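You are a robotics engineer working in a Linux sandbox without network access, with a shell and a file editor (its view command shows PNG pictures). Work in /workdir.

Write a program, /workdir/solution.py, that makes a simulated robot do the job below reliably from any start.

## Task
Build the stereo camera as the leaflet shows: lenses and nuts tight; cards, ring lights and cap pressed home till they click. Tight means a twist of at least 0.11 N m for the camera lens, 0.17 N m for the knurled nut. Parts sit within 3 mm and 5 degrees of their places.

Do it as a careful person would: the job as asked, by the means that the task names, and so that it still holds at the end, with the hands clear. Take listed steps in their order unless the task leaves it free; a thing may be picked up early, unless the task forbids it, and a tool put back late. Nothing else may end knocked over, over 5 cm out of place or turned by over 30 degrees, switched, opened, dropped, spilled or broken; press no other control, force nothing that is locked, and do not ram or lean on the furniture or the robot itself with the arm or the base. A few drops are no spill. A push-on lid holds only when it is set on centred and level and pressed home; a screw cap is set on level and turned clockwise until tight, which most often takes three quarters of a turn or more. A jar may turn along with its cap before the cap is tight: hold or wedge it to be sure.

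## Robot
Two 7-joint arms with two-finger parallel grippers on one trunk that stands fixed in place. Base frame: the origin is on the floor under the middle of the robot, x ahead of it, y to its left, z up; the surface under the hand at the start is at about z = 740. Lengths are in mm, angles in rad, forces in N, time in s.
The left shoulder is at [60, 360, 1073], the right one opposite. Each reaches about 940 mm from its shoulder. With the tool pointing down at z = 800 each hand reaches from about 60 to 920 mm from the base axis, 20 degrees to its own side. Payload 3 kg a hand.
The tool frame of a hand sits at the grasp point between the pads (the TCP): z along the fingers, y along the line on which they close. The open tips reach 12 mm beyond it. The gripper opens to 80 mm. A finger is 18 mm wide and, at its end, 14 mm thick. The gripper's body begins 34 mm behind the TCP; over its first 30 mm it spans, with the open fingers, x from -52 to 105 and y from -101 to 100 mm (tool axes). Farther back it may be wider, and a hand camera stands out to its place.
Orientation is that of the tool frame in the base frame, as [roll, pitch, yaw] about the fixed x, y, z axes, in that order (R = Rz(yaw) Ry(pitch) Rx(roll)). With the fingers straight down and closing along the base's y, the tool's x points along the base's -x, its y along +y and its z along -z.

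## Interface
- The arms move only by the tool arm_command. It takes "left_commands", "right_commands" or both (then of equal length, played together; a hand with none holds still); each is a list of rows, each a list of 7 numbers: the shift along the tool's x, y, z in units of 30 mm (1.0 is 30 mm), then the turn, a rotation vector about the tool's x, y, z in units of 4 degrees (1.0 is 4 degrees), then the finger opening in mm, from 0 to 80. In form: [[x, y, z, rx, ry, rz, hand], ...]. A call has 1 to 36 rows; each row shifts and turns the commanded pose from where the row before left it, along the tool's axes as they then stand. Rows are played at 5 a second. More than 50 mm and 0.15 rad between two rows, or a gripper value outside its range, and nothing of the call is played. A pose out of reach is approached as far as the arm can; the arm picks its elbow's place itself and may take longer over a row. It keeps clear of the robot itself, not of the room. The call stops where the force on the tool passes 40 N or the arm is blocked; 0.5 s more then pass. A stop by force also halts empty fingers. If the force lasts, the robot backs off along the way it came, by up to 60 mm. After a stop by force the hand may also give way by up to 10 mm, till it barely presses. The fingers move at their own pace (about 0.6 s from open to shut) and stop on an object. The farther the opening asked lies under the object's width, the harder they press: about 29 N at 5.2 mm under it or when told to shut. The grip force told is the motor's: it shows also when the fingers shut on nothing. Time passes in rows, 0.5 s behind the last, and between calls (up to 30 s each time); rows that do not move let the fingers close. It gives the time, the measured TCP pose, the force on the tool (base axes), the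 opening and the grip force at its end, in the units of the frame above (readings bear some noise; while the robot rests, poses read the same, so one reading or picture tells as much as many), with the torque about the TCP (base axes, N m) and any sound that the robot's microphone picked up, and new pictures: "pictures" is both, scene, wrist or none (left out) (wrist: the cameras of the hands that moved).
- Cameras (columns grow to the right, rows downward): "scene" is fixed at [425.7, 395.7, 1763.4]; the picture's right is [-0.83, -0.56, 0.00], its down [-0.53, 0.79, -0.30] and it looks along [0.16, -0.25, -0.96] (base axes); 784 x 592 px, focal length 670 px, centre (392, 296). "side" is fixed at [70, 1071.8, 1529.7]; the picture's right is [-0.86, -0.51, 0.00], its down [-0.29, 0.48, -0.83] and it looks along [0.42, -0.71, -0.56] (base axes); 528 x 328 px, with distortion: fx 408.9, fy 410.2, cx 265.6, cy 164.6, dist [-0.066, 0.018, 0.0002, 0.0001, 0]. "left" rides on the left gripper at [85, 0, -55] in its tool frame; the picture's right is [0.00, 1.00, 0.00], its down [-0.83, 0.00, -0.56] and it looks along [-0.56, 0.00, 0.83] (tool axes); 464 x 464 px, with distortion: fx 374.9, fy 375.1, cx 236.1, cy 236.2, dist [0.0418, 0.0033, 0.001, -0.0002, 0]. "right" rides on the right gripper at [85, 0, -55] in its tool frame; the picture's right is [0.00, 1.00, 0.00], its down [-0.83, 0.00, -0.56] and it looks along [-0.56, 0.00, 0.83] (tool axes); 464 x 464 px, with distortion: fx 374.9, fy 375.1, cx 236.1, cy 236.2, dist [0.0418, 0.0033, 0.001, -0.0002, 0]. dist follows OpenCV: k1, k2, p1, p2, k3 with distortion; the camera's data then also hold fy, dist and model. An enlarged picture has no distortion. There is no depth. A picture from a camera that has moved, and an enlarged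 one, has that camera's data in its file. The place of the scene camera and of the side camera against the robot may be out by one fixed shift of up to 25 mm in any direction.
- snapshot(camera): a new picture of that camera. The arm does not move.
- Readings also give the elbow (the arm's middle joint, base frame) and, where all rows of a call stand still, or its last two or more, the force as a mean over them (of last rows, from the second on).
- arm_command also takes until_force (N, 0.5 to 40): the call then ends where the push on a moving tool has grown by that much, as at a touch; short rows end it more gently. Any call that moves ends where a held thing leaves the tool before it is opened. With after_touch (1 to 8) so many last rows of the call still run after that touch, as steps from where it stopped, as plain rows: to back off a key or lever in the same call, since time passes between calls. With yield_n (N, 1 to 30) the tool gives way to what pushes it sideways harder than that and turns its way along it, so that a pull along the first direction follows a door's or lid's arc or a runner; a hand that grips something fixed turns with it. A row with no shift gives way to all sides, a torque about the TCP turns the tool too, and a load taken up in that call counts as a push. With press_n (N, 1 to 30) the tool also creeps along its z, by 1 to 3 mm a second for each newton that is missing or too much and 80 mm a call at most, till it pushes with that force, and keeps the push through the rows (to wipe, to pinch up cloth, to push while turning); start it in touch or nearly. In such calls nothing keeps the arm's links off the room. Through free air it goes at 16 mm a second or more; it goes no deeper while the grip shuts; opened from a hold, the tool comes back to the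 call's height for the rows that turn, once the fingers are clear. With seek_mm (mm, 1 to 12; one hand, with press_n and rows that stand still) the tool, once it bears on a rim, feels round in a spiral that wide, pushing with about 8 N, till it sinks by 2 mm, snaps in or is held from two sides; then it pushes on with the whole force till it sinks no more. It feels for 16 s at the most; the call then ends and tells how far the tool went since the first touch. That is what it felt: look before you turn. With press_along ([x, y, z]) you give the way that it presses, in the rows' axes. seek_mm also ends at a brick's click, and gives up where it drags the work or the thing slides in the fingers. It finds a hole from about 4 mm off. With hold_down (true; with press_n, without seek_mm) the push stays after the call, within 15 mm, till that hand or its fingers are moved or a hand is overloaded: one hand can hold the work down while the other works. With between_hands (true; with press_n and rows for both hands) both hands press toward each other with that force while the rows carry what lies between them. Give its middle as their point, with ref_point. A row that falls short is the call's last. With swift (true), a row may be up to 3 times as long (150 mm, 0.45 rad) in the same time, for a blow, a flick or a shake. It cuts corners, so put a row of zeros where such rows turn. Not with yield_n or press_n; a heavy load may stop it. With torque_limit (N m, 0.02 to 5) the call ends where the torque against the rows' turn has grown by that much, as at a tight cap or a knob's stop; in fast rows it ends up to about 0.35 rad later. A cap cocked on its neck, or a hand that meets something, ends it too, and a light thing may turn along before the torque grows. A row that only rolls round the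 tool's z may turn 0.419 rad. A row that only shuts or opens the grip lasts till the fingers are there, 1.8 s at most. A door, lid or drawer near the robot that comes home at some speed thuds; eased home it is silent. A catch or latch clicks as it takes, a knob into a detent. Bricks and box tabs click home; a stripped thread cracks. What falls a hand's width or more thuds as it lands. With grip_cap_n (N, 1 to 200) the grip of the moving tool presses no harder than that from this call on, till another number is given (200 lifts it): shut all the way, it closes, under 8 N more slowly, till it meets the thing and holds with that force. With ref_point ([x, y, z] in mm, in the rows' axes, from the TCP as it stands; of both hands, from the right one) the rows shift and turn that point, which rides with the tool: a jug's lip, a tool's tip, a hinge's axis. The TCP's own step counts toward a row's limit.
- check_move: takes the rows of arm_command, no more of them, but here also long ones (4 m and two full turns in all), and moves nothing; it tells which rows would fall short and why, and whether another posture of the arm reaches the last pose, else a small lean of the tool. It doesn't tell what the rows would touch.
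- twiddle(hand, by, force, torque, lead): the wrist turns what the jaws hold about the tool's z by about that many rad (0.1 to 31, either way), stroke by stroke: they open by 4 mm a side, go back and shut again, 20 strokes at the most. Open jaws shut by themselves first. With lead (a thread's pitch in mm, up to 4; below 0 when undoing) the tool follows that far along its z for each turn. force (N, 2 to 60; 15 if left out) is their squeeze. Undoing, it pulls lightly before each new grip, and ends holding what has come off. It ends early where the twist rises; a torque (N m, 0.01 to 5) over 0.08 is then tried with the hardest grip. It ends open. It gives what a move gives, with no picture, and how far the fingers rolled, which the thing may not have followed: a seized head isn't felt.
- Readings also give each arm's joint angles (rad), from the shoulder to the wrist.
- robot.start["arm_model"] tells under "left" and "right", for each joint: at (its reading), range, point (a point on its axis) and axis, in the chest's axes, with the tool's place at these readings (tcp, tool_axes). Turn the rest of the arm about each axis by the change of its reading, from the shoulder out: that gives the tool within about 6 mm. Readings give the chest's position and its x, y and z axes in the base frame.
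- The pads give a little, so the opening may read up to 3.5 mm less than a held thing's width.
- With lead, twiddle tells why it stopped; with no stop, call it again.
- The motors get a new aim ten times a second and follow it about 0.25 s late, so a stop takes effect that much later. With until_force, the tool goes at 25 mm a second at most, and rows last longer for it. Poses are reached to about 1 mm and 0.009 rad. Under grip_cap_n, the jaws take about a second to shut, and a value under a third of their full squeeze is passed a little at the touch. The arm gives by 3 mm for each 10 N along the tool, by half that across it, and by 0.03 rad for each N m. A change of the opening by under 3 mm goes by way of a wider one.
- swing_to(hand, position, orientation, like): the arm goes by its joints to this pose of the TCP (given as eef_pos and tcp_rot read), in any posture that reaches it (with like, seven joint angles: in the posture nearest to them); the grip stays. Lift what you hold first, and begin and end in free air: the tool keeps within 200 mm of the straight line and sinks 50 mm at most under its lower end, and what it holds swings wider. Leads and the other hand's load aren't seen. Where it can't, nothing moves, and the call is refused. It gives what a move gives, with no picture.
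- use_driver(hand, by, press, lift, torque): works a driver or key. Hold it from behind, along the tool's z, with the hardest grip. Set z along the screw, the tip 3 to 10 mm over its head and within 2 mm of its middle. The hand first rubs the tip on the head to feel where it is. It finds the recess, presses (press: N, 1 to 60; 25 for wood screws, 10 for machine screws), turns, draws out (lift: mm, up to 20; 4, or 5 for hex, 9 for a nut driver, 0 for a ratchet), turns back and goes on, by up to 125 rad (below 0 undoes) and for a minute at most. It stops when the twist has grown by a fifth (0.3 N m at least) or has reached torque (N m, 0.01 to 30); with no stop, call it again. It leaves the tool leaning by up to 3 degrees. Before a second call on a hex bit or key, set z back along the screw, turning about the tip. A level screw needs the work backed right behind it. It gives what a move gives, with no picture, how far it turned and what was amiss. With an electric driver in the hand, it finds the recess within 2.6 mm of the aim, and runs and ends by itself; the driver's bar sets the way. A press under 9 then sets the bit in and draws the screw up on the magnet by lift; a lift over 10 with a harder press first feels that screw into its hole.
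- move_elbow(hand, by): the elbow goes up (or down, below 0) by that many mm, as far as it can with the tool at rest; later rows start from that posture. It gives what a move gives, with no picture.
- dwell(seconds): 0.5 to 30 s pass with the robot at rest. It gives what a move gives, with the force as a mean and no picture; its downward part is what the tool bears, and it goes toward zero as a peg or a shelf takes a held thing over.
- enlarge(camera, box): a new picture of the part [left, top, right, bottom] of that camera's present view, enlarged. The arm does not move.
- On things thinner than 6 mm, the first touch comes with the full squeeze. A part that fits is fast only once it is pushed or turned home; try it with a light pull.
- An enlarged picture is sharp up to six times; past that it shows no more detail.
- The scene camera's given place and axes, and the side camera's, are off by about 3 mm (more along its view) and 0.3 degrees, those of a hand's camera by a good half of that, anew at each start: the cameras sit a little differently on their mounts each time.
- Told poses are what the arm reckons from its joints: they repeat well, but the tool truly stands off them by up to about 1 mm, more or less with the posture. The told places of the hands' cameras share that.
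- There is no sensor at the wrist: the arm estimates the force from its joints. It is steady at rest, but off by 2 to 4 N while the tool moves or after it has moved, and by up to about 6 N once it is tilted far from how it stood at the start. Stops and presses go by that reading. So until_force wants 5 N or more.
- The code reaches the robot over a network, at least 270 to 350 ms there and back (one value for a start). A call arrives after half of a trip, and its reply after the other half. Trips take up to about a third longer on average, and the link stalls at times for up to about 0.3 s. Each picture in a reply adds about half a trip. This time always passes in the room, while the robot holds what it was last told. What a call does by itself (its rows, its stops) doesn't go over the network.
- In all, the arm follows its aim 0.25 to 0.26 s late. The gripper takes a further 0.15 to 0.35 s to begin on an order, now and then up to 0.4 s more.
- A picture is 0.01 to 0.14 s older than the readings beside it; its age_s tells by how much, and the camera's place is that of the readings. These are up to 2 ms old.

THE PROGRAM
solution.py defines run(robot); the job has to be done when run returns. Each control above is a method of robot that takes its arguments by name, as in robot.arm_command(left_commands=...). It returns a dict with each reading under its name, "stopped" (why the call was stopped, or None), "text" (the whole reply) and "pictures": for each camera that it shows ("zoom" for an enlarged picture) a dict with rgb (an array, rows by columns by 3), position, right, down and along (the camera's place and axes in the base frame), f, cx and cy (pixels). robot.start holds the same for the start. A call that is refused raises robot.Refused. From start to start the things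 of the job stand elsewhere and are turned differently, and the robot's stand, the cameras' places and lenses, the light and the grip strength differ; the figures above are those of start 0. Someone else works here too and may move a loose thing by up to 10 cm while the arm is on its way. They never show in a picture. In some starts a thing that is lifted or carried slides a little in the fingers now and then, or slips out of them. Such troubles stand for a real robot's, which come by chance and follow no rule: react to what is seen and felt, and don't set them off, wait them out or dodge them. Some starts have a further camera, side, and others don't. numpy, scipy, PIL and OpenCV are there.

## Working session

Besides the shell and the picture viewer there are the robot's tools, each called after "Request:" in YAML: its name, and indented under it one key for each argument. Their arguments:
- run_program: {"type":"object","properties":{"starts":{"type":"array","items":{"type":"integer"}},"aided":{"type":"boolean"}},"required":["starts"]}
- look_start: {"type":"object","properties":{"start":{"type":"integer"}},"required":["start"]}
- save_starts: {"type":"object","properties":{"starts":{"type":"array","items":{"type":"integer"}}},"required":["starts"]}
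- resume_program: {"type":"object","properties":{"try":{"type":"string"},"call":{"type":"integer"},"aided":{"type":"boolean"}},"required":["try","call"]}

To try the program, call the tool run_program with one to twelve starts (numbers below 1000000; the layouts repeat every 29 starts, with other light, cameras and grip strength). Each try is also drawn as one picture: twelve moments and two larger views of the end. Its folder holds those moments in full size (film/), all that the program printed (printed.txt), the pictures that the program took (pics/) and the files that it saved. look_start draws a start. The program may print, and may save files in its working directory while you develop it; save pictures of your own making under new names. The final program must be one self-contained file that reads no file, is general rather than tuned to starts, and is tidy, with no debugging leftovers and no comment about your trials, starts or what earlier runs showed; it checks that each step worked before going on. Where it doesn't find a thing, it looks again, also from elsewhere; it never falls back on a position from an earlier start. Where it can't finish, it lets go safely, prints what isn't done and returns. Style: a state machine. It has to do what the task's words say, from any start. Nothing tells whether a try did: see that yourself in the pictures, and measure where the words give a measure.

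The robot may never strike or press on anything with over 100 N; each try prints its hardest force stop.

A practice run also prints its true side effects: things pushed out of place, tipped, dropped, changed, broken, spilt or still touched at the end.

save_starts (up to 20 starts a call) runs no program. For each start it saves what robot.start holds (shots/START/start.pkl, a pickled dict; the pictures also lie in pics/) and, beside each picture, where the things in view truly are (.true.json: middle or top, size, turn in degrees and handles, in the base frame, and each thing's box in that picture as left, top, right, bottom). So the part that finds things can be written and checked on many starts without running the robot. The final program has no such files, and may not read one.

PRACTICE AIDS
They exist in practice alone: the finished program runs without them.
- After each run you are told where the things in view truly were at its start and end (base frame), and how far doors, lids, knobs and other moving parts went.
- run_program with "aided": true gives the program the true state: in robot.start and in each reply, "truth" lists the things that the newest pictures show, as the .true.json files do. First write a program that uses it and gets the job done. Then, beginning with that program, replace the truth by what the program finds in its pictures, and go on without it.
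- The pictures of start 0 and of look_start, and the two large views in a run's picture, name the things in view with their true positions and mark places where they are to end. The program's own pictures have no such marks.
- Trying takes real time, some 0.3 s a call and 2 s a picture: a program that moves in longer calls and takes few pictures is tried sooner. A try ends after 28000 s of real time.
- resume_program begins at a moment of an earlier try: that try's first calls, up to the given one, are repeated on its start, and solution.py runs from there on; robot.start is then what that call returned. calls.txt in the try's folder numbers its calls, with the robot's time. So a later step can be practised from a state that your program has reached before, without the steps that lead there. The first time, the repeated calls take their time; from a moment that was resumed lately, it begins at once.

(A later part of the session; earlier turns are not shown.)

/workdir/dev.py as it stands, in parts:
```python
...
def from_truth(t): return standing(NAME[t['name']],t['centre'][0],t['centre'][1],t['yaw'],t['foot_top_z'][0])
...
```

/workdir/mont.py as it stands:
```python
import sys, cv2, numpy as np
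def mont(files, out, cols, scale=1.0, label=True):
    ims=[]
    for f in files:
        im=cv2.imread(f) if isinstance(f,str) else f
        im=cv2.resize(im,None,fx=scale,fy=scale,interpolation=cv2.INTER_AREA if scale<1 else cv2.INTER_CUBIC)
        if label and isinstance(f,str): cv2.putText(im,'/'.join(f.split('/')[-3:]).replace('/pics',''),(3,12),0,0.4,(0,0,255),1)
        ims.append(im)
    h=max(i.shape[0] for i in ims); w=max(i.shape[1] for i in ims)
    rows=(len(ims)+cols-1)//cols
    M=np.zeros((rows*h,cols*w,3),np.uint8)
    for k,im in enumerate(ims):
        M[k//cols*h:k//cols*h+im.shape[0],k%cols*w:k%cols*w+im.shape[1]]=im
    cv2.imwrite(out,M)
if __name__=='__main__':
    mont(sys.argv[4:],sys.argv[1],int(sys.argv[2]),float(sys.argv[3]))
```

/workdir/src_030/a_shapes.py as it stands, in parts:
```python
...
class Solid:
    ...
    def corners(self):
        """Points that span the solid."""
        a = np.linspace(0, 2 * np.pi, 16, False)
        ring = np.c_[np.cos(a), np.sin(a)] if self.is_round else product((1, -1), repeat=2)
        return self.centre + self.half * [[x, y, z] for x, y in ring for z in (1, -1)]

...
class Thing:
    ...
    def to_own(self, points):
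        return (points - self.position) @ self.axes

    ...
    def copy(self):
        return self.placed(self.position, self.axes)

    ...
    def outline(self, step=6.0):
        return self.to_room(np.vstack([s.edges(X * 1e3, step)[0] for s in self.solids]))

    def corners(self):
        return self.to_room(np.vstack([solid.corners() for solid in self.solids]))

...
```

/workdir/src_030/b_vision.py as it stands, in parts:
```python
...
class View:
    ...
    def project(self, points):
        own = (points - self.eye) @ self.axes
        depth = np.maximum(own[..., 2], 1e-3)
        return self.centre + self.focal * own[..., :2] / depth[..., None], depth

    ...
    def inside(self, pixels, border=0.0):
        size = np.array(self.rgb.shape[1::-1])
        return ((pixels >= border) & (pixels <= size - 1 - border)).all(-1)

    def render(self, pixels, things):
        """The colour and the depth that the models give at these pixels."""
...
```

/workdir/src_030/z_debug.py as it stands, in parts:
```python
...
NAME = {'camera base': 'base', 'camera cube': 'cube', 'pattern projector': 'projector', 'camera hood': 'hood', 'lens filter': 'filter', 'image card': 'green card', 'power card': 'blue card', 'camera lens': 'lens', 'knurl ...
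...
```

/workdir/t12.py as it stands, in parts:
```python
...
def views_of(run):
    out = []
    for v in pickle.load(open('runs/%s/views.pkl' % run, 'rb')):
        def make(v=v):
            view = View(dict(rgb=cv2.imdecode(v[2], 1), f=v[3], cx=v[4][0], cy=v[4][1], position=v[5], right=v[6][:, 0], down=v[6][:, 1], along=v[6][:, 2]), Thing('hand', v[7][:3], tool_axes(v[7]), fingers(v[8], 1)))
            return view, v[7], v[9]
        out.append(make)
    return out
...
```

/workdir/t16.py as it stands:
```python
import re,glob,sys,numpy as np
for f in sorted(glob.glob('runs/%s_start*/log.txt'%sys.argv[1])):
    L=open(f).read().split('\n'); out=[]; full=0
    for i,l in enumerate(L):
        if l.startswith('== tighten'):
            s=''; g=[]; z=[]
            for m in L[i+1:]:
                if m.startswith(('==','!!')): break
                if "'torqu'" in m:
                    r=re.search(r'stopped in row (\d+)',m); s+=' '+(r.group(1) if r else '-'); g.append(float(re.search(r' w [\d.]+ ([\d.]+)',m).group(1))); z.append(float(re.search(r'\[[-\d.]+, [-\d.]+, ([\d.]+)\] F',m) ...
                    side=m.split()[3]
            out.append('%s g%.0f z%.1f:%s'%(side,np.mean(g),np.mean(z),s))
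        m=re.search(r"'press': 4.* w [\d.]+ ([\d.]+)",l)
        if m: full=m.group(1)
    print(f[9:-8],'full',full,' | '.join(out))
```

View /workdir/v/leaf.png

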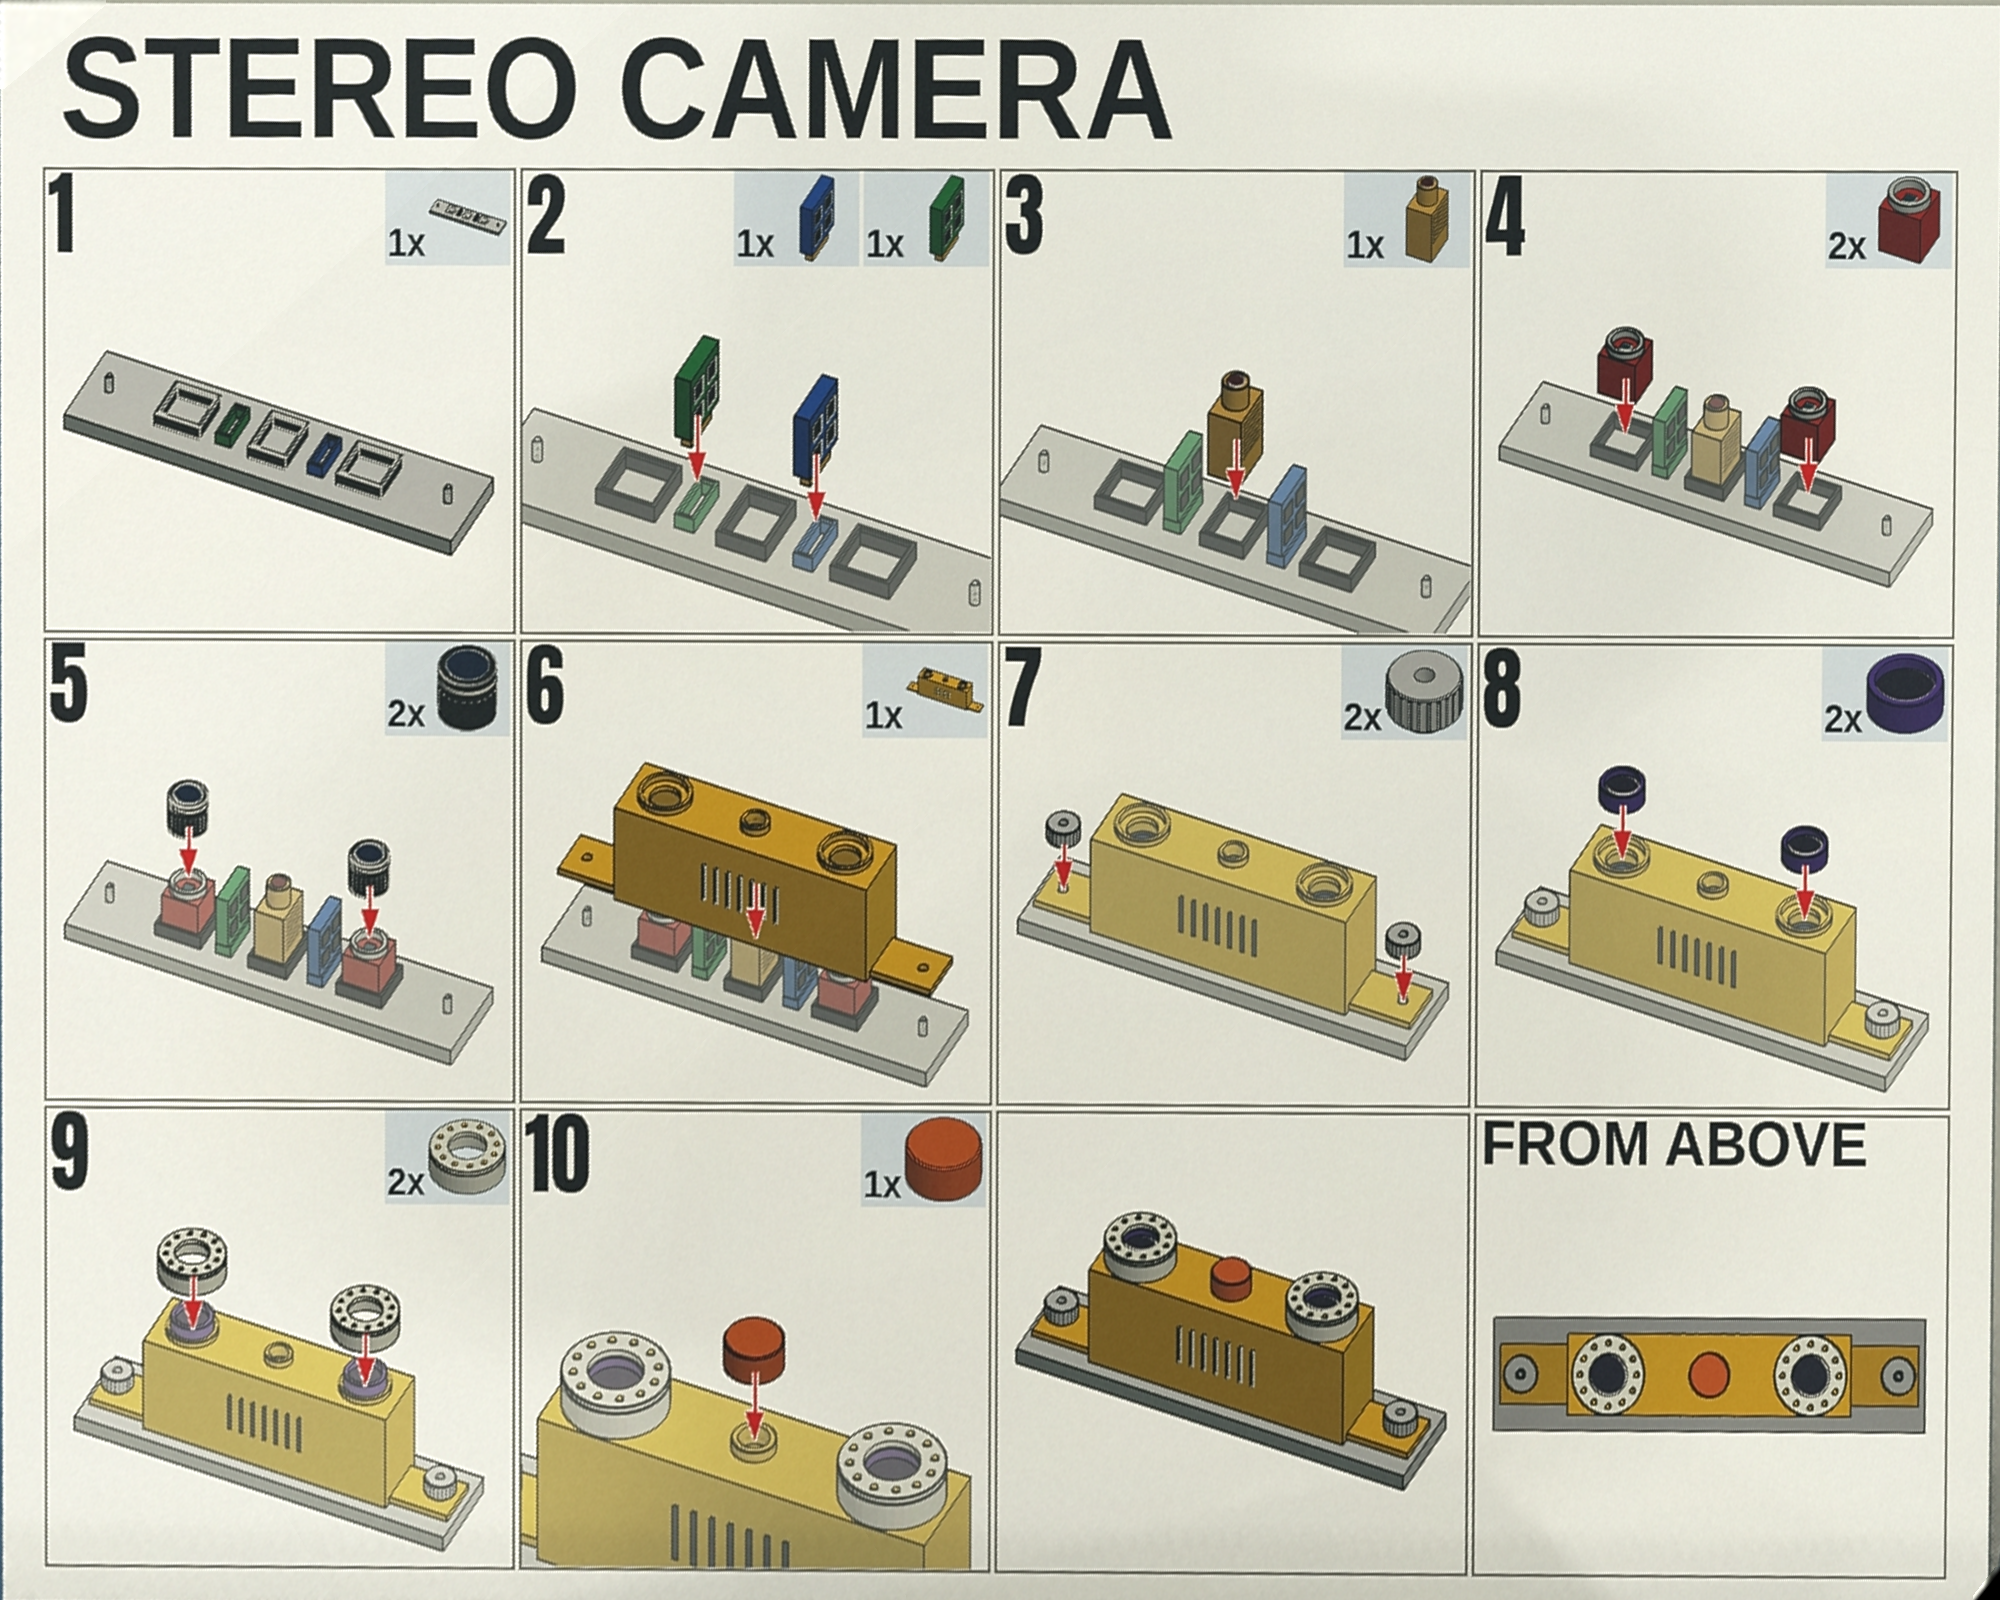

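```bash
cd /workdir && cat leaf.py; cat t12.py | head -40; cat t17.py; sed -n 1,60p dev.py
```

```text
import json, cv2, numpy as np
d='runs/003_start4/pics/'
def K(c): return np.array([[c['f'],0,c['cx']],[0,c['f'],c['cy']],[0,0,1]])
c0=json.load(open(d+'001_zoom.json'))
W,H=2000,1600
Hm=cv2.getPerspectiveTransform(np.float32([[293,5],[657,346],[447,596],[141,275]]),np.float32([[0,0],[W,0],[W,H],[0,H]]))
out=None
for i in range(1,11):
    c=json.load(open(d+f'{i:03d}_zoom.json')); im=cv2.imread(d+f'{i:03d}_zoom.png')
    M=Hm@K(c0)@np.linalg.inv(K(c))
    w=cv2.warpPerspective(im,M,(W,H),flags=cv2.INTER_CUBIC); m=cv2.warpPerspective(np.ones(im.shape[:2],np.uint8),M,(W,H),flags=cv2.INTER_NEAREST)
    m=cv2.erode(m,np.ones((9,9)))
    if out is None: out=w
    else: out[m>0]=w[m>0]
cv2.imwrite('v/leaf.png',out)
from dev import *
import re, ast, types
def views_of(run):
    out = []
    for v in pickle.load(open('runs/%s/views.pkl' % run, 'rb')):
        def make(v=v):
            view = View(dict(rgb=cv2.imdecode(v[2], 1), f=v[3], cx=v[4][0], cy=v[4][1], position=v[5], right=v[6][:, 0], down=v[6][:, 1], along=v[6][:, 2]), Thing('hand', v[7][:3], tool_axes(v[7]), fingers(v[8], 1)))
            return view, v[7], v[9]
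        out.append(make)
    return out
vec = lambda p, l: np.array(ast.literal_eval(re.search(p + r' (\[.*?\])', l).group(1)))
if __name__ == '__main__':
  stats = {}
  for run in sys.argv[1:]:
    V = views_of(run); L = open('runs/%s/log.txt' % run).read().split('\n')
    for i, l in enumerate(L):
        if l.startswith('   plan'): plan = l
        if 'grip_\': 200' in l: pickz = ast.literal_eval(re.search(r'\} (\[.*?\])', l).group(1))[2]
        if 'fit measure_load' in l and L[i-1].startswith('   look') and 'truth' in l and 'tumble' not in plan:
            view, pose, T = V[int(L[i-1].split()[1])]()
            kind = re.search(r'measure_load (.*?) 1 score', l).group(1)
            at = vec(' at', l) - vec('moved', l); yaw = float(re.search(r'\] (\S+) truth', l).group(1))
            at[2] -= pickz - ast.literal_eval(re.search(r'(\[.*?\])', plan).group(1))[2]
            t = vec('truth', l); foot = float(l.split()[-1])
            arm = types.SimpleNamespace(pose=pose, measured=pose, held=standing(kind, *at[:2], yaw, at[2]), load=None)
            b = types.SimpleNamespace(scene=[from_truth(x) for x in T if x['name'] in NAME and x['centre'] != t.tolist() and x['tilt'] < 3])
            got = []
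            def spy(*a, _f=best_fit, **k):
                r = _f(*a, **k); got.append(r[0]); return r
            real, globals()['best_fit'] = best_fit, spy
            import dev; dev.best_fit = spy
            Builder.measure_load(b, arm, view); dev.best_fit = globals()['best_fit'] = real
            p = in_room(arm.load, pose) if arm.load else arm.held
            stats.setdefault(kind, []).append([got[0], p.position[2] - foot, p.lean])
            if abs(p.position[2] - foot) > 2 or p.lean > 1.5 or abs(at[2] - foot) > 2.5 or got[0] < .35:
                print(run, L[i-1].split()[1], kind, 'score %.2f' % got[0], 'prior dz %.1f' % (at[2] - foot), 'now dz %.1f' % (p.position[2] - foot), 'lean %.1f' % p.lean, re.search(r'tilt \d+', l).group(0), 'moved', (p.position - at).round(1))
  for k, s in stats.items(): s = np.array(s); print(k, len(s), 'score min/med', s[:, 0].min().round(2), np.median(s[:, 0]).round(2), 'dz med/sd', np.median(s[:, 1]).round(2), s[:, 1].std().round(2))
import glob,re,sys
import numpy as np
rows=[]
for f in sorted(sum([glob.glob(f'/workdir/runs/{r}_*/log.txt') for r in sys.argv[2:]],[])):
    L=open(f).read().split('\n'); kind=None; pick=None
    for i,l in enumerate(L):
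        if l.startswith('   plan'): kind=l.split()[2] if ' step ' in l else None
        if "'grip_': 200" in l: pick=eval(re.search(r'\} (\[[^\]]*\])',l).group(1))[2]
        if l.startswith('== set_down') and kind==sys.argv[1]:
            zs=[]; j=i+1
            while not L[j].startswith(('==','!!')):
                m=re.search(r"\{'(until|press)': (\d+)[^}]*\} (\[[^\]]*\])",L[j])
                if m: zs.append((m.group(1)[0]+m.group(2),eval(m.group(3))[2]))
                j+=1
            res=L[j][:14]
            k=j+1; st=None
            if 'fasten' in res:
                while 'press' not in L[k]: k+=1
                st=eval(re.search(r"\} (\[[^\]]*\])",L[k]).group(1))[2]
            dep={'nut':8,'lens':9}[kind]
            if zs: print(f.split('/')[-2],i,'pick',pick,'goal %.1f'%(zs[0][1]-dep),' '.join('%s:%.1f'%(a,z-zs[0][1]+dep) for a,z in zs[1:]),'abs %.1f'%zs[-1][1],res[:9],st)
import pickle,sys,glob,time
import numpy as np,cv2
from mont import mont
for f in sorted(glob.glob('/workdir/src/[a-y]_*.py')): exec(compile(open(f).read(),f,'exec'))
NAME={'camera base':'base','camera cube':'cube','pattern projector':'projector','camera hood':'hood','lens filter':'filter','image card':'green card','power card':'blue card','camera lens':'lens','knurled nut':'nut','ring light':'ring light','projector cap':'cap'}
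def from_truth(t): return standing(NAME[t['name']],t['centre'][0],t['centre'][1],t['yaw'],t['foot_top_z'][0])
def R5(q): return Rotation.from_euler('ZXY',[q[3],0,180+q[4]],degrees=True).as_matrix()
def dataset(s):
    d=pickle.load(open('/workdir/runs/009_start%s/data.pkl'%s,'rb'))
    things=[from_truth(t) for t in d['truth'].values()]
    return things,[(tag,h,View(p,Thing('hand',np.array(q[:3]),R5(q),fingers(80,1)+HAND_BODY[:1]))) for tag,h,q,p in d['pics']]
def overlay(view,groups,scene,k=1,text=''):
    im=cv2.resize(view.rgb[:,:,::-1],None,fx=k,fy=k,interpolation=cv2.INTER_CUBIC)
    for g in groups:
        e=Edges(view,g if isinstance(g,list) else [g],scene,3.0)
        if not len(e.points): continue
        o,w=e.nearest(1.5*e.tolerance); px=view.project(e.points)[0]
        for p,a,b in zip(px,o,w):
            cv2.circle(im,tuple(np.rint(((p+.5)*k-.5)*16).astype(int)),16,(0,255,0) if b>.5 and abs(a)<1.3*e.tolerance else (255,0,255),-1,cv2.LINE_AA,4)
    cv2.putText(im,text,(4,18),0,.55,(0,255,255),2); return im
```

```bash
cd /workdir && export OMP_NUM_THREADS=1 && cat > t23.py <<'E'
from t12 import *
# crops of hood, cards and projector as seen from their own +/- sides, by the truth's yaw
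best={}
for run in sorted(glob.glob('runs/030_start*'))[:8]:
    V=views_of(run.split('/')[1])
    for k,mk in enumerate(V):
        view,pose,T=mk()
        for t in T or []:
            kind=NAME.get(t['name'])
            if kind not in ('hood','green card','blue card','projector') or t['tilt']>2: continue
            th=from_truth(t); d=th.to_own(view.eye[None])[0]-th.bounds.centre; dist=np.linalg.norm(d)
            ax=1 if kind=='hood' else 0
            px=view.project(th.corners())[0]
            if not view.inside(px,5).all(): continue
            if (view.render(view.project(th.outline(8))[0],[from_truth(x) for x in T if x['name'] in NAME and x is not t])[1]<view.project(th.outline(8))[1]-8).mean()>.1: continue
            m=abs(d[ax])/dist/dist**.7; key=(kind,d[ax]>0)
            if m>best.get(key,(0,))[0]:
                lo,hi=px.min(0).astype(int)-4,px.max(0).astype(int)+4
                best[key]=(m,view.rgb[lo[1]:hi[1],lo[0]:hi[0],::-1].copy())
tiles=[]
for key in sorted(best):
    im=best[key][1]; s=330/max(im.shape[:2]); im=cv2.resize(im,None,fx=s,fy=s,interpolation=cv2.INTER_CUBIC)
    t=np.zeros((350,340,3),np.uint8); t[20:20+im.shape[0],:im.shape[1]]=im[:330,:340]; cv2.putText(t,str(key),(2,14),0,.5,(255,255,255)); tiles.append(t)
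cv2.imwrite('v/a.png',np.vstack([np.hstack(tiles[0::2]),np.hstack(tiles[1::2])]))
E
timeout 550 python t23.py
```

```text
(no output)
```

View /workdir/v/a.png

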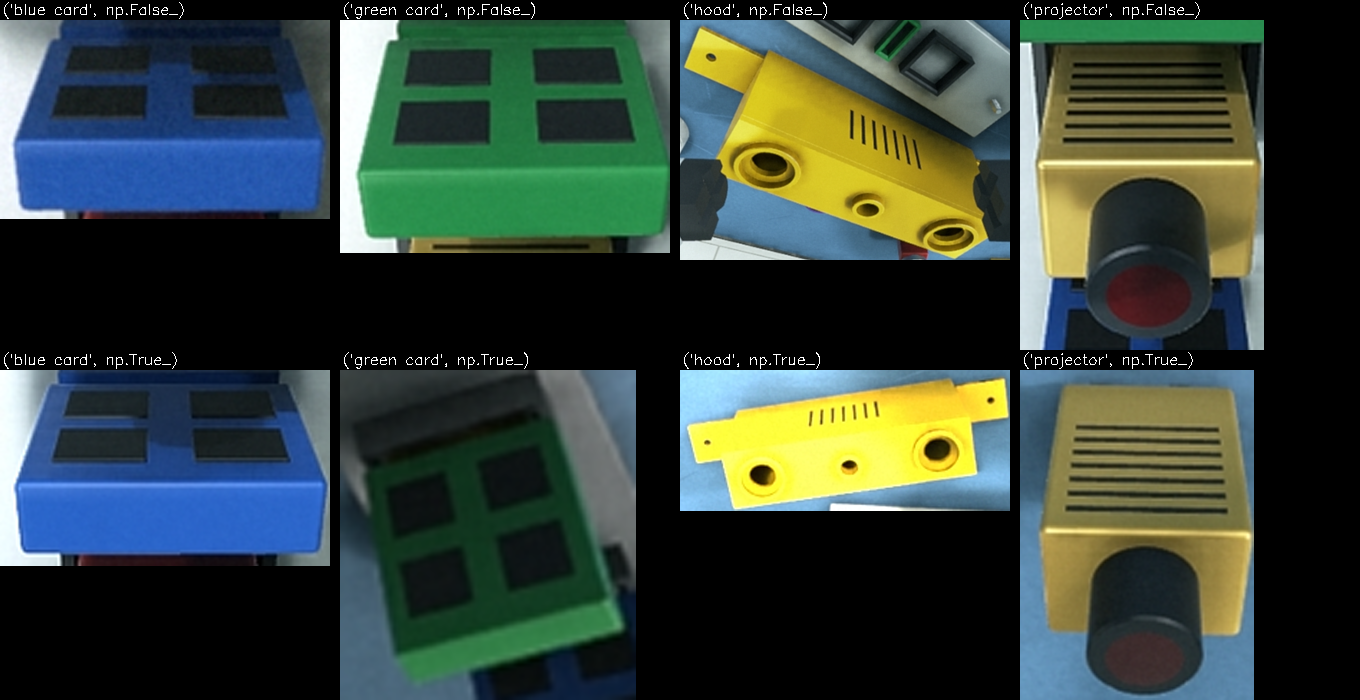

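```bash
cd /workdir && export OMP_NUM_THREADS=1 && grep -n "141" src/*.py; python t17.py nut 031; python t16.py 031 2>&1 | tail -30
```

```text
src/a_shapes.py:150:             *(tube('grey', 6, 12, 24.5, x) for x in (-141, 141))],
src/e_plan.py:76:         ('lens', -75), ('lens', 75), ('hood', 0), ('nut', -141), ('nut', 141), ('filter', -75),
src/e_plan.py:92:WRIST_SWEEP = skin([block('hand', 240, 240, -141, -140)], 40.0)     # if it may hang to either side
031_start232 425 pick 757.8 goal 781.1 u6:-0.5 abs 780.6 == fasten 780.4
031_start232 490 pick 757.7 goal 781.5 u6:0.9 u12:0.8 p3:-0.3 abs 781.2 == fasten 780.9
031_start233 399 pick 757.0 goal 780.1 u6:-0.5 abs 779.6 == fasten 779.4
031_start233 488 pick 757.9 goal 782.0 u6:-1.6 abs 780.4 == fasten 780.2
031_start235 566 pick 757.5 goal 780.3 u6:-0.2 abs 780.1 == fasten 779.8
031_start235 658 pick 758.0 goal 781.3 u6:-0.8 abs 780.5 == fasten 780.3
031_start236 400 pick 757.6 goal 781.5 u6:-1.1 abs 780.4 == fasten 780.2
031_start236 488 pick 757.3 goal 780.8 u6:-0.6 abs 780.2 == fasten 780.0
031_start238 427 pick 757.1 goal 780.3 u6:-0.4 abs 779.9 == fasten 779.6
031_start238 490 pick 757.4 goal 781.5 u6:0.4 u12:-1.4 abs 780.1 == fasten 779.9
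031_start240 374 pick 757.0 goal 781.7 u6:-1.5 abs 780.2 == fasten 779.7
031_start240 437 pick 756.9 goal 780.8 u6:-1.2 abs 779.6 == fasten 779.4
031_start242 554 pick 757.1 goal 779.5 u6:0.3 abs 779.8 == fasten 779.6
031_start242 617 pick 756.8 goal 779.5 u6:2.2 u12:2.2 p3:0.2 abs 779.7 == fasten 779.5
031_start243 486 pick 757.4 goal 780.4 u6:-0.4 abs 780.0 == fasten 779.8
031_start243 551 pick 757.2 goal 780.4 u6:-0.6 abs 779.8 == fasten 779.7
031_start246 403 pick 757.6 goal 781.5 u6:0.6 u12:0.8 p3:-1.3 abs 780.2 == fasten 780.0
031_start246 474 pick 757.3 goal 779.9 u6:0.6 abs 780.5 == fasten 780.3
031_start248 502 pick 757.0 goal 780.1 u6:-0.2 abs 779.9 == fasten 779.7
031_start248 567 pick 757.8 goal 780.2 u6:1.0 abs 781.2 == fasten 780.8
031_start249 441 pick 756.5 goal 779.2 u6:0.3 abs 779.5 == fasten 779.4
031_start249 531 pick 757.1 goal 779.5 u6:0.4 abs 779.9 == fasten 779.7
031_start251 399 pick 757.8 goal 781.3 u6:-0.3 abs 781.0 == fasten 780.5
031_start251 489 pick 757.5 goal 780.4 u6:2.4 u12:-0.1 abs 780.3 == fasten 780.1
start232 full 38.9 r g27 z776.3: - 8 4 | l g28 z775.9: 12 9
start233 full 30.9 l g32 z775.8: 6 - 2 | r g32 z775.9: - 2 13
start235 full 22.5 l g23 z775.6: - - 4 3 | r g23 z777.1: - - - - 5 6
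start236 full 38.8 l g28 z776.4: - 5 3 | r g28 z775.8: 3 - 2
start238 full 42.8 r g26 z776.3: - 15 3 | l g25 z775.8: - 9 11
start240 full 35.9 l g28 z776.1: - 4 2 | r g29 z776.0: - 12 3
start242 full 35.6 l g29 z775.7: - 2 3 | r g29 z775.9: - 2 6
start243 full 37.9 l g27 z775.9: - 2 2 | r g27 z776.0: - 12 2
start246 full 35.4 r g28 z775.9: - - 3 5 | l g29 z776.2: - 4 3
start248 full 20.7 l g21 z776.3: 5 - 2 | r g21 z776.4: - 8 5
start249 full 40.4 l g25 z776.1: - 3 6 | r g24 z776.1: - 2 - - - 2
start251 full 33.0 r g33 z776.2: 10 12 | l g33 z775.8: - 6 13
```

```bash
cd /workdir && sed -i 's/(-141, 141))\]/(-140, 140))]/' src/a_shapes.py && sed -i "s/('nut', -141), ('nut', 141)/('nut', -140), ('nut', 140)/" src/e_plan.py && grep -n "140" src/[a-f]*.py; cat seg.sh; ./seg.sh 031_start248 690 745 190; echo; sed -n 392,450p runs/031_start251/log.txt | grep -v "^   \." | cut -c1-260
```

```text
src/a_shapes.py:150:             *(tube('grey', 6, 12, 24.5, x) for x in (-140, 140))],
src/c_survey.py:8:GRID = np.dstack(np.meshgrid(np.arange(340, 1140, CELL), np.arange(-680, 840, CELL), indexing='ij'))
src/e_plan.py:76:         ('lens', -75), ('lens', 75), ('hood', 0), ('nut', -140), ('nut', 140), ('filter', -75),
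src/e_plan.py:92:WRIST_SWEEP = skin([block('hand', 240, 240, -141, -140)], 40.0)     # if it may hang to either side
#!/bin/bash
# seg.sh run from to [width] [q]
if [ -n "$5" ]; then Q='s/XXXX//'; else Q='s/ q \[[^]]*\]//'; fi
sed -n "$2,$3p" runs/$1/log.txt | grep -v "fit best_fit" | sed -E "$Q; s/; the commanded pose.*//; s/ \((left|right) hand\)//; s/, /,/g; s/^ +/ /" | cut -c1-${4:-200}
 fit locate_assembly base 11 score 0.87 n 391 moved [-0.07,0.03,0.29] [0.0,0.0,0.01] at [712.51,124.99,740.29] -84.4 
 fit locate_assembly hood 1 score 0.83 n 181 moved [0.22,0.15,0.0] [0.0,0.0,0.06] at [712.92,125.26,752.29] -84.2 
 fit inspect filter 1 score 0.94 n 162 moved [0.08,0.06,-1.22] [0.0,0.0,0.0] at [705.48,199.94,829.07] -84.4 
== tick_off 1008.5 10
== choose 1008.5 11
 plan left filter step 33.1 [586.82,134.4,758.5,-30.0,0.0,0.0] -> [720.44,50.64,848.79,-69.35,0.0,0.0] cost 0.13 cpu 0.06
== approach 1008.5 11
 . 362 1012.1 l 5  [586.0,134.4,843.8] F [-1.1,-0.4,1.5] Tz 0.01 w 46.2 0.0 
 look 79 [586.0,134.4,843.8,-30.0,-0.23,0.21]
 fit approach filter 1 score 0.96 n 187 moved [-0.4,1.07,0.0] [0.0,0.0,0.0] at [586.42,135.47,740.0] 0.0 
== grasp 1012.1 11
 . 365 1014.8 l 4  [586.2,135.1,773.2] F [-0.8,-0.5,1.0] Tz 0.2 w 46.2 0.1 
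 . 366 1016.6 l 5 {'until': 10} [586.4,134.8,757.8] F [-1.7,-0.5,1.6] Tz 0.13 w 46.2 0.1 
 . 367 1018.5 l 2 {'grip_': 200} [586.3,134.8,757.8] F [-2.0,-0.4,1.6] Tz 0.18 w 33.3 12.5 
== carry 1018.5 11
 . 368 1021.9 l 13  [719.7,50.6,878.3] F [-0.6,-1.8,0.8] Tz 0.18 w 33.3 13.1 
 look 80 [719.7,50.6,878.3,-69.19,0.0,0.21]
 fit locate_assembly base 12 score 0.85 n 216 moved [0.05,-0.1,-0.18] [0.0,0.0,-0.02] at [712.72,124.47,739.82] -84.4 
 fit locate_assembly hood 1 score 0.83 n 149 moved [0.04,-0.01,0.0] [0.0,0.0,0.01] at [713.17,124.72,751.82] -84.3 
== set_down 1021.9 11
 . 370 1024.5 l 2  [719.7,49.5,877.9] F [-0.1,-1.6,0.7] Tz 0.06 w 33.3 12.6 
 . 371 1026.0 l 1  [719.8,49.5,878.0] F [-0.2,-1.4,0.8] Tz 0.04 w 33.0 20.1 
 . 372 1027.7 l 4 {'until': 9} [720.0,49.8,860.1] F [-0.9,-1.0,1.8] Tz 0.24 w 33.0 20.6 
 . 373 1030.3 l 10 {'until': 6} [721.3,48.2,852.0] F [-0.6,-1.3,1.1] Tz -0.09 w 33.0 20.1 ["stopped in row 9: force
 . 374 1032.3 l 6 {'until': 12} [720.8,48.9,850.5] F [-1.6,-0.6,0.7] Tz -0.01 w 33.0 19.8 ["stopped in row 6: force
== fasten 1032.3 11
== inspect 1032.3 11
 . 375 1035.0 l 7  [719.9,50.7,909.4] F [-0.2,0.2,0.6] Tz 0.01 w 41.1 0.0 
 look 81 [719.9,50.7,909.4,-69.59,-0.17,-0.03]
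 fit locate_assembly base 12 score 0.90 n 212 moved [0.04,-0.11,-0.21] [0.0,0.0,-0.01] at [712.5,124.49,739.79] -84.4 
 fit locate_assembly hood 1 score 0.87 n 146 moved [0.05,-0.0,0.0] [0.0,0.0,0.0] at [713.0,124.74,751.79] -84.3 
 fit inspect filter 1 score 0.75 n 189 moved [0.16,0.06,4.3] [0.0,0.0,0.0] at [720.61,50.18,834.09] -84.4 
== choose 1035.0 11
== examine 1035.0 11
 . 377 1038.9 l 9  [720.5,49.7,919.6] F [-0.6,0.7,2.2] Tz -0.02 w 41.1 0.0 
 look 82 [720.5,49.7,919.6,45.3,0.11,-0.09]
 . 379 1042.1 l 9  [720.6,49.9,919.1] F [-0.9,0.9,1.8] Tz 0.15 w 41.1 0.0 
 look 83 [720.6,49.9,919.1,-70.22,-0.11,-0.09]
 . 381 1045.3 l 9  [720.5,50.0,919.1] F [-1.3,0.8,2.1] Tz 0.02 w 41.1 0.1 
 look 84 [720.5,50.0,919.1,-184.93,-0.11,0.21]
 fit locate_assembly base 12 score 0.91 n 218 moved [0.03,-0.1,-0.22] [0.0,0.0,-0.01] at [712.53,124.63,739.78] -84.4 
 fit locate_assembly hood 1 score 0.89 n 145 moved [0.05,-0.01,0.0] [0.0,0.0,0.0] at [713.07,124.86,751.78] -84.3 
 identify filter sure 0.96 [721.1,49.72,840.47] lean 12 guess [720.6,50.09,836.92] 
== choose 1045.3 11
 plan left filter tumble 33.1 [720.15,51.07,849.28,-54.95,0.0,0.0] -> [628.0,-72.0,756.06,-54.95,11.91,0.0] cost 8.18 cpu 0.23
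== approach 1045.3 11

      fit best_fit nut 1 score 0.45 n 54 moved [-0.09, 0.2, 6.06] [0.3, 0.25, 0.0] at [626.99, 0.22, 850.56] 69.6 
      fit best_fit nut 1 score 0.28 n 57 moved [-0.32, 0.37, 4.01] [1.36, 1.11, 0.0] at [626.75, 0.39, 848.51] 69.6 
      fit best_fit nut 1 score 0.04 n 74 moved [0.35, -0.27, -4.77] [-1.0, -0.82, -0.0] at [627.42, -0.24, 830.73] 69.6 
      fit best_fit nut 1 score 0.14 n 74 moved [-0.01, 0.1, -1.36] [2.23, 1.83, 0.0] at [627.06, 0.13, 834.14] 69.5 
      fit best_fit base 9 score 0.66 n 417 moved [-0.05, 1.08, 0.0] [0.0, 0.0, 0.1] at [623.84, 140.32, 740.0] 91.4 
      fit best_fit base 9 score 0.66 n 417 moved [-0.06, 1.08, 0.0] [0.0, 0.0, 0.11] at [623.83, 140.32, 740.0] 91.4 
      fit locate_assembly base 9 score 0.66 n 417 moved [-0.09, 0.11, -0.22] [0.0, 0.0, 0.0] at [623.75, 140.42, 739.78] 91.4 
   STALE
== set_down 493.5 8
   STALE
== fasten 502.4 8
   STALE
== start_thread 502.4 8
   STALE
== ratchet 507.9 8
   STALE
== tighten 596.7 8
   STALE
== inspect 618.5 8
   look 41 [627.9, -1.4, 857.6, 129.65, -26.18, -0.08]
      fit best_fit base 9 score 0.71 n 392 moved [1.96, 0.61, 0.0] [0.0, 0.0, -0.65] at [625.72, 141.04, 740.0] 90.7 
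      fit best_fit base 9 score 0.71 n 392 moved [2.03, 0.62, 0.0] [0.0, 0.0, -0.69] at [625.78, 141.04, 740.0] 90.7 
      fit locate_assembly base 9 score 0.71 n 394 moved [-0.03, 0.14, -0.29] [0.0, 0.0, -0.04] at [625.69, 141.18, 739.71] 90.7 
      fit inspect nut 1 score 0.89 n 57 moved [0.18, 0.15, 0.47] [0.0, 0.0, 0.0] at [627.55, 0.34, 757.18] 90.7 
   STALE
== tick_off 622.2 8
   STALE
== choose 622.2 9
   STALE
== survey 622.2 9
   swing 204 633.9 right [419.9, -570.3, 1040.0] [0.04, -0.421, -0.548, 2.529, -0.255, 0.99, -0.326] None
   look 42 [619.9, 480.1, 1150.2, -0.06, 19.94, -0.09]
```

```bash
cd /workdir && sed -n 700,722p runs/031_start248/log.txt | cut -c1-230 | sed -E 's/ q \[[^]]*\]//'; cat > t24.py <<'E'
from t12 import *
run=sys.argv[1]; V=views_of(run); ims=[]
for k in map(int,sys.argv[2:]):
    v=V[k]()[0]; im=v.rgb[:,:,::-1].copy(); cv2.putText(im,str(k),(4,18),0,.6,(0,255,255),2); ims.append(im)
while len(ims)%3: ims.append(0*ims[0])
cv2.imwrite('v/a.png',np.vstack([np.hstack(ims[i:i+3]) for i in range(0,len(ims),3)]))
E
python t24.py 031_start248 79 80 81 82 83 84
```

```text
== grasp 1012.1 11
   . 365 1014.8 l 4  [586.2, 135.1, 773.2] F [-0.8, -0.5, 1.0] Tz 0.2 w 46.2 0.1 
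   . 366 1016.6 l 5 {'until': 10} [586.4, 134.8, 757.8] F [-1.7, -0.5, 1.6] Tz 0.13 w 46.2 0.1 
   . 367 1018.5 l 2 {'grip_': 200} [586.3, 134.8, 757.8] F [-2.0, -0.4, 1.6] Tz 0.18 w 33.3 12.5 
== carry 1018.5 11
   . 368 1021.9 l 13  [719.7, 50.6, 878.3] F [-0.6, -1.8, 0.8] Tz 0.18 w 33.3 13.1 
   look 80 [719.7, 50.6, 878.3, -69.19, 0.0, 0.21]
      fit best_fit filter 1 score 0.99 n 165 moved [0.1, 0.8, -0.28] [0.03, 0.01, 0.0] at [719.86, 51.42, 860.22] -39.2 
      fit best_fit filter 1 score 0.99 n 165 moved [0.03, 0.99, -0.22] [0.35, 0.13, -0.0] at [719.79, 51.61, 860.28] -39.2 
      fit best_fit filter 1 score 0.99 n 165 moved [0.33, 0.16, 5.16] [-0.07, -0.03, 0.0] at [720.09, 50.78, 859.66] -39.2 
      fit best_fit filter 1 score 0.99 n 165 moved [0.32, 0.17, 5.17] [-0.07, -0.03, 0.0] at [720.08, 50.8, 859.67] -39.2 
      fit best_fit base 12 score 0.85 n 215 moved [0.16, -0.42, 0.0] [0.0, 0.0, -0.06] at [712.67, 124.57, 740.0] -84.4 
      fit best_fit base 12 score 0.85 n 214 moved [0.16, -0.4, 0.0] [0.0, 0.0, -0.06] at [712.67, 124.59, 740.0] -84.4 
      fit locate_assembly base 12 score 0.85 n 216 moved [0.05, -0.1, -0.18] [0.0, 0.0, -0.02] at [712.72, 124.47, 739.82] -84.4 
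      fit locate_assembly hood 1 score 0.83 n 149 moved [0.04, -0.01, 0.0] [0.0, 0.0, 0.01] at [713.17, 124.72, 751.82] -84.3 
== set_down 1021.9 11
   . 370 1024.5 l 2  [719.7, 49.5, 877.9] F [-0.1, -1.6, 0.7] Tz 0.06 w 33.3 12.6 
   . 371 1026.0 l 1  [719.8, 49.5, 878.0] F [-0.2, -1.4, 0.8] Tz 0.04 w 33.0 20.1 
   . 372 1027.7 l 4 {'until': 9} [720.0, 49.8, 860.1] F [-0.9, -1.0, 1.8] Tz 0.24 w 33.0 20.6 
   . 373 1030.3 l 10 {'until': 6} [721.3, 48.2, 852.0] F [-0.6, -1.3, 1.1] Tz -0.09 w 33.0 20.1 ["stopped in row 9 (left hand): force; the commanded pose now lies on the row's line, as far a
   . 374 1032.3 l 6 {'until': 12} [720.8, 48.9, 850.5] F [-1.6, -0.6, 0.7] Tz -0.01 w 33.0 19.8 ["stopped in row 6 (left hand): force; the commanded pose now lies on the row's line, as far a
== fasten 1032.3 11
== inspect 1032.3 11
```

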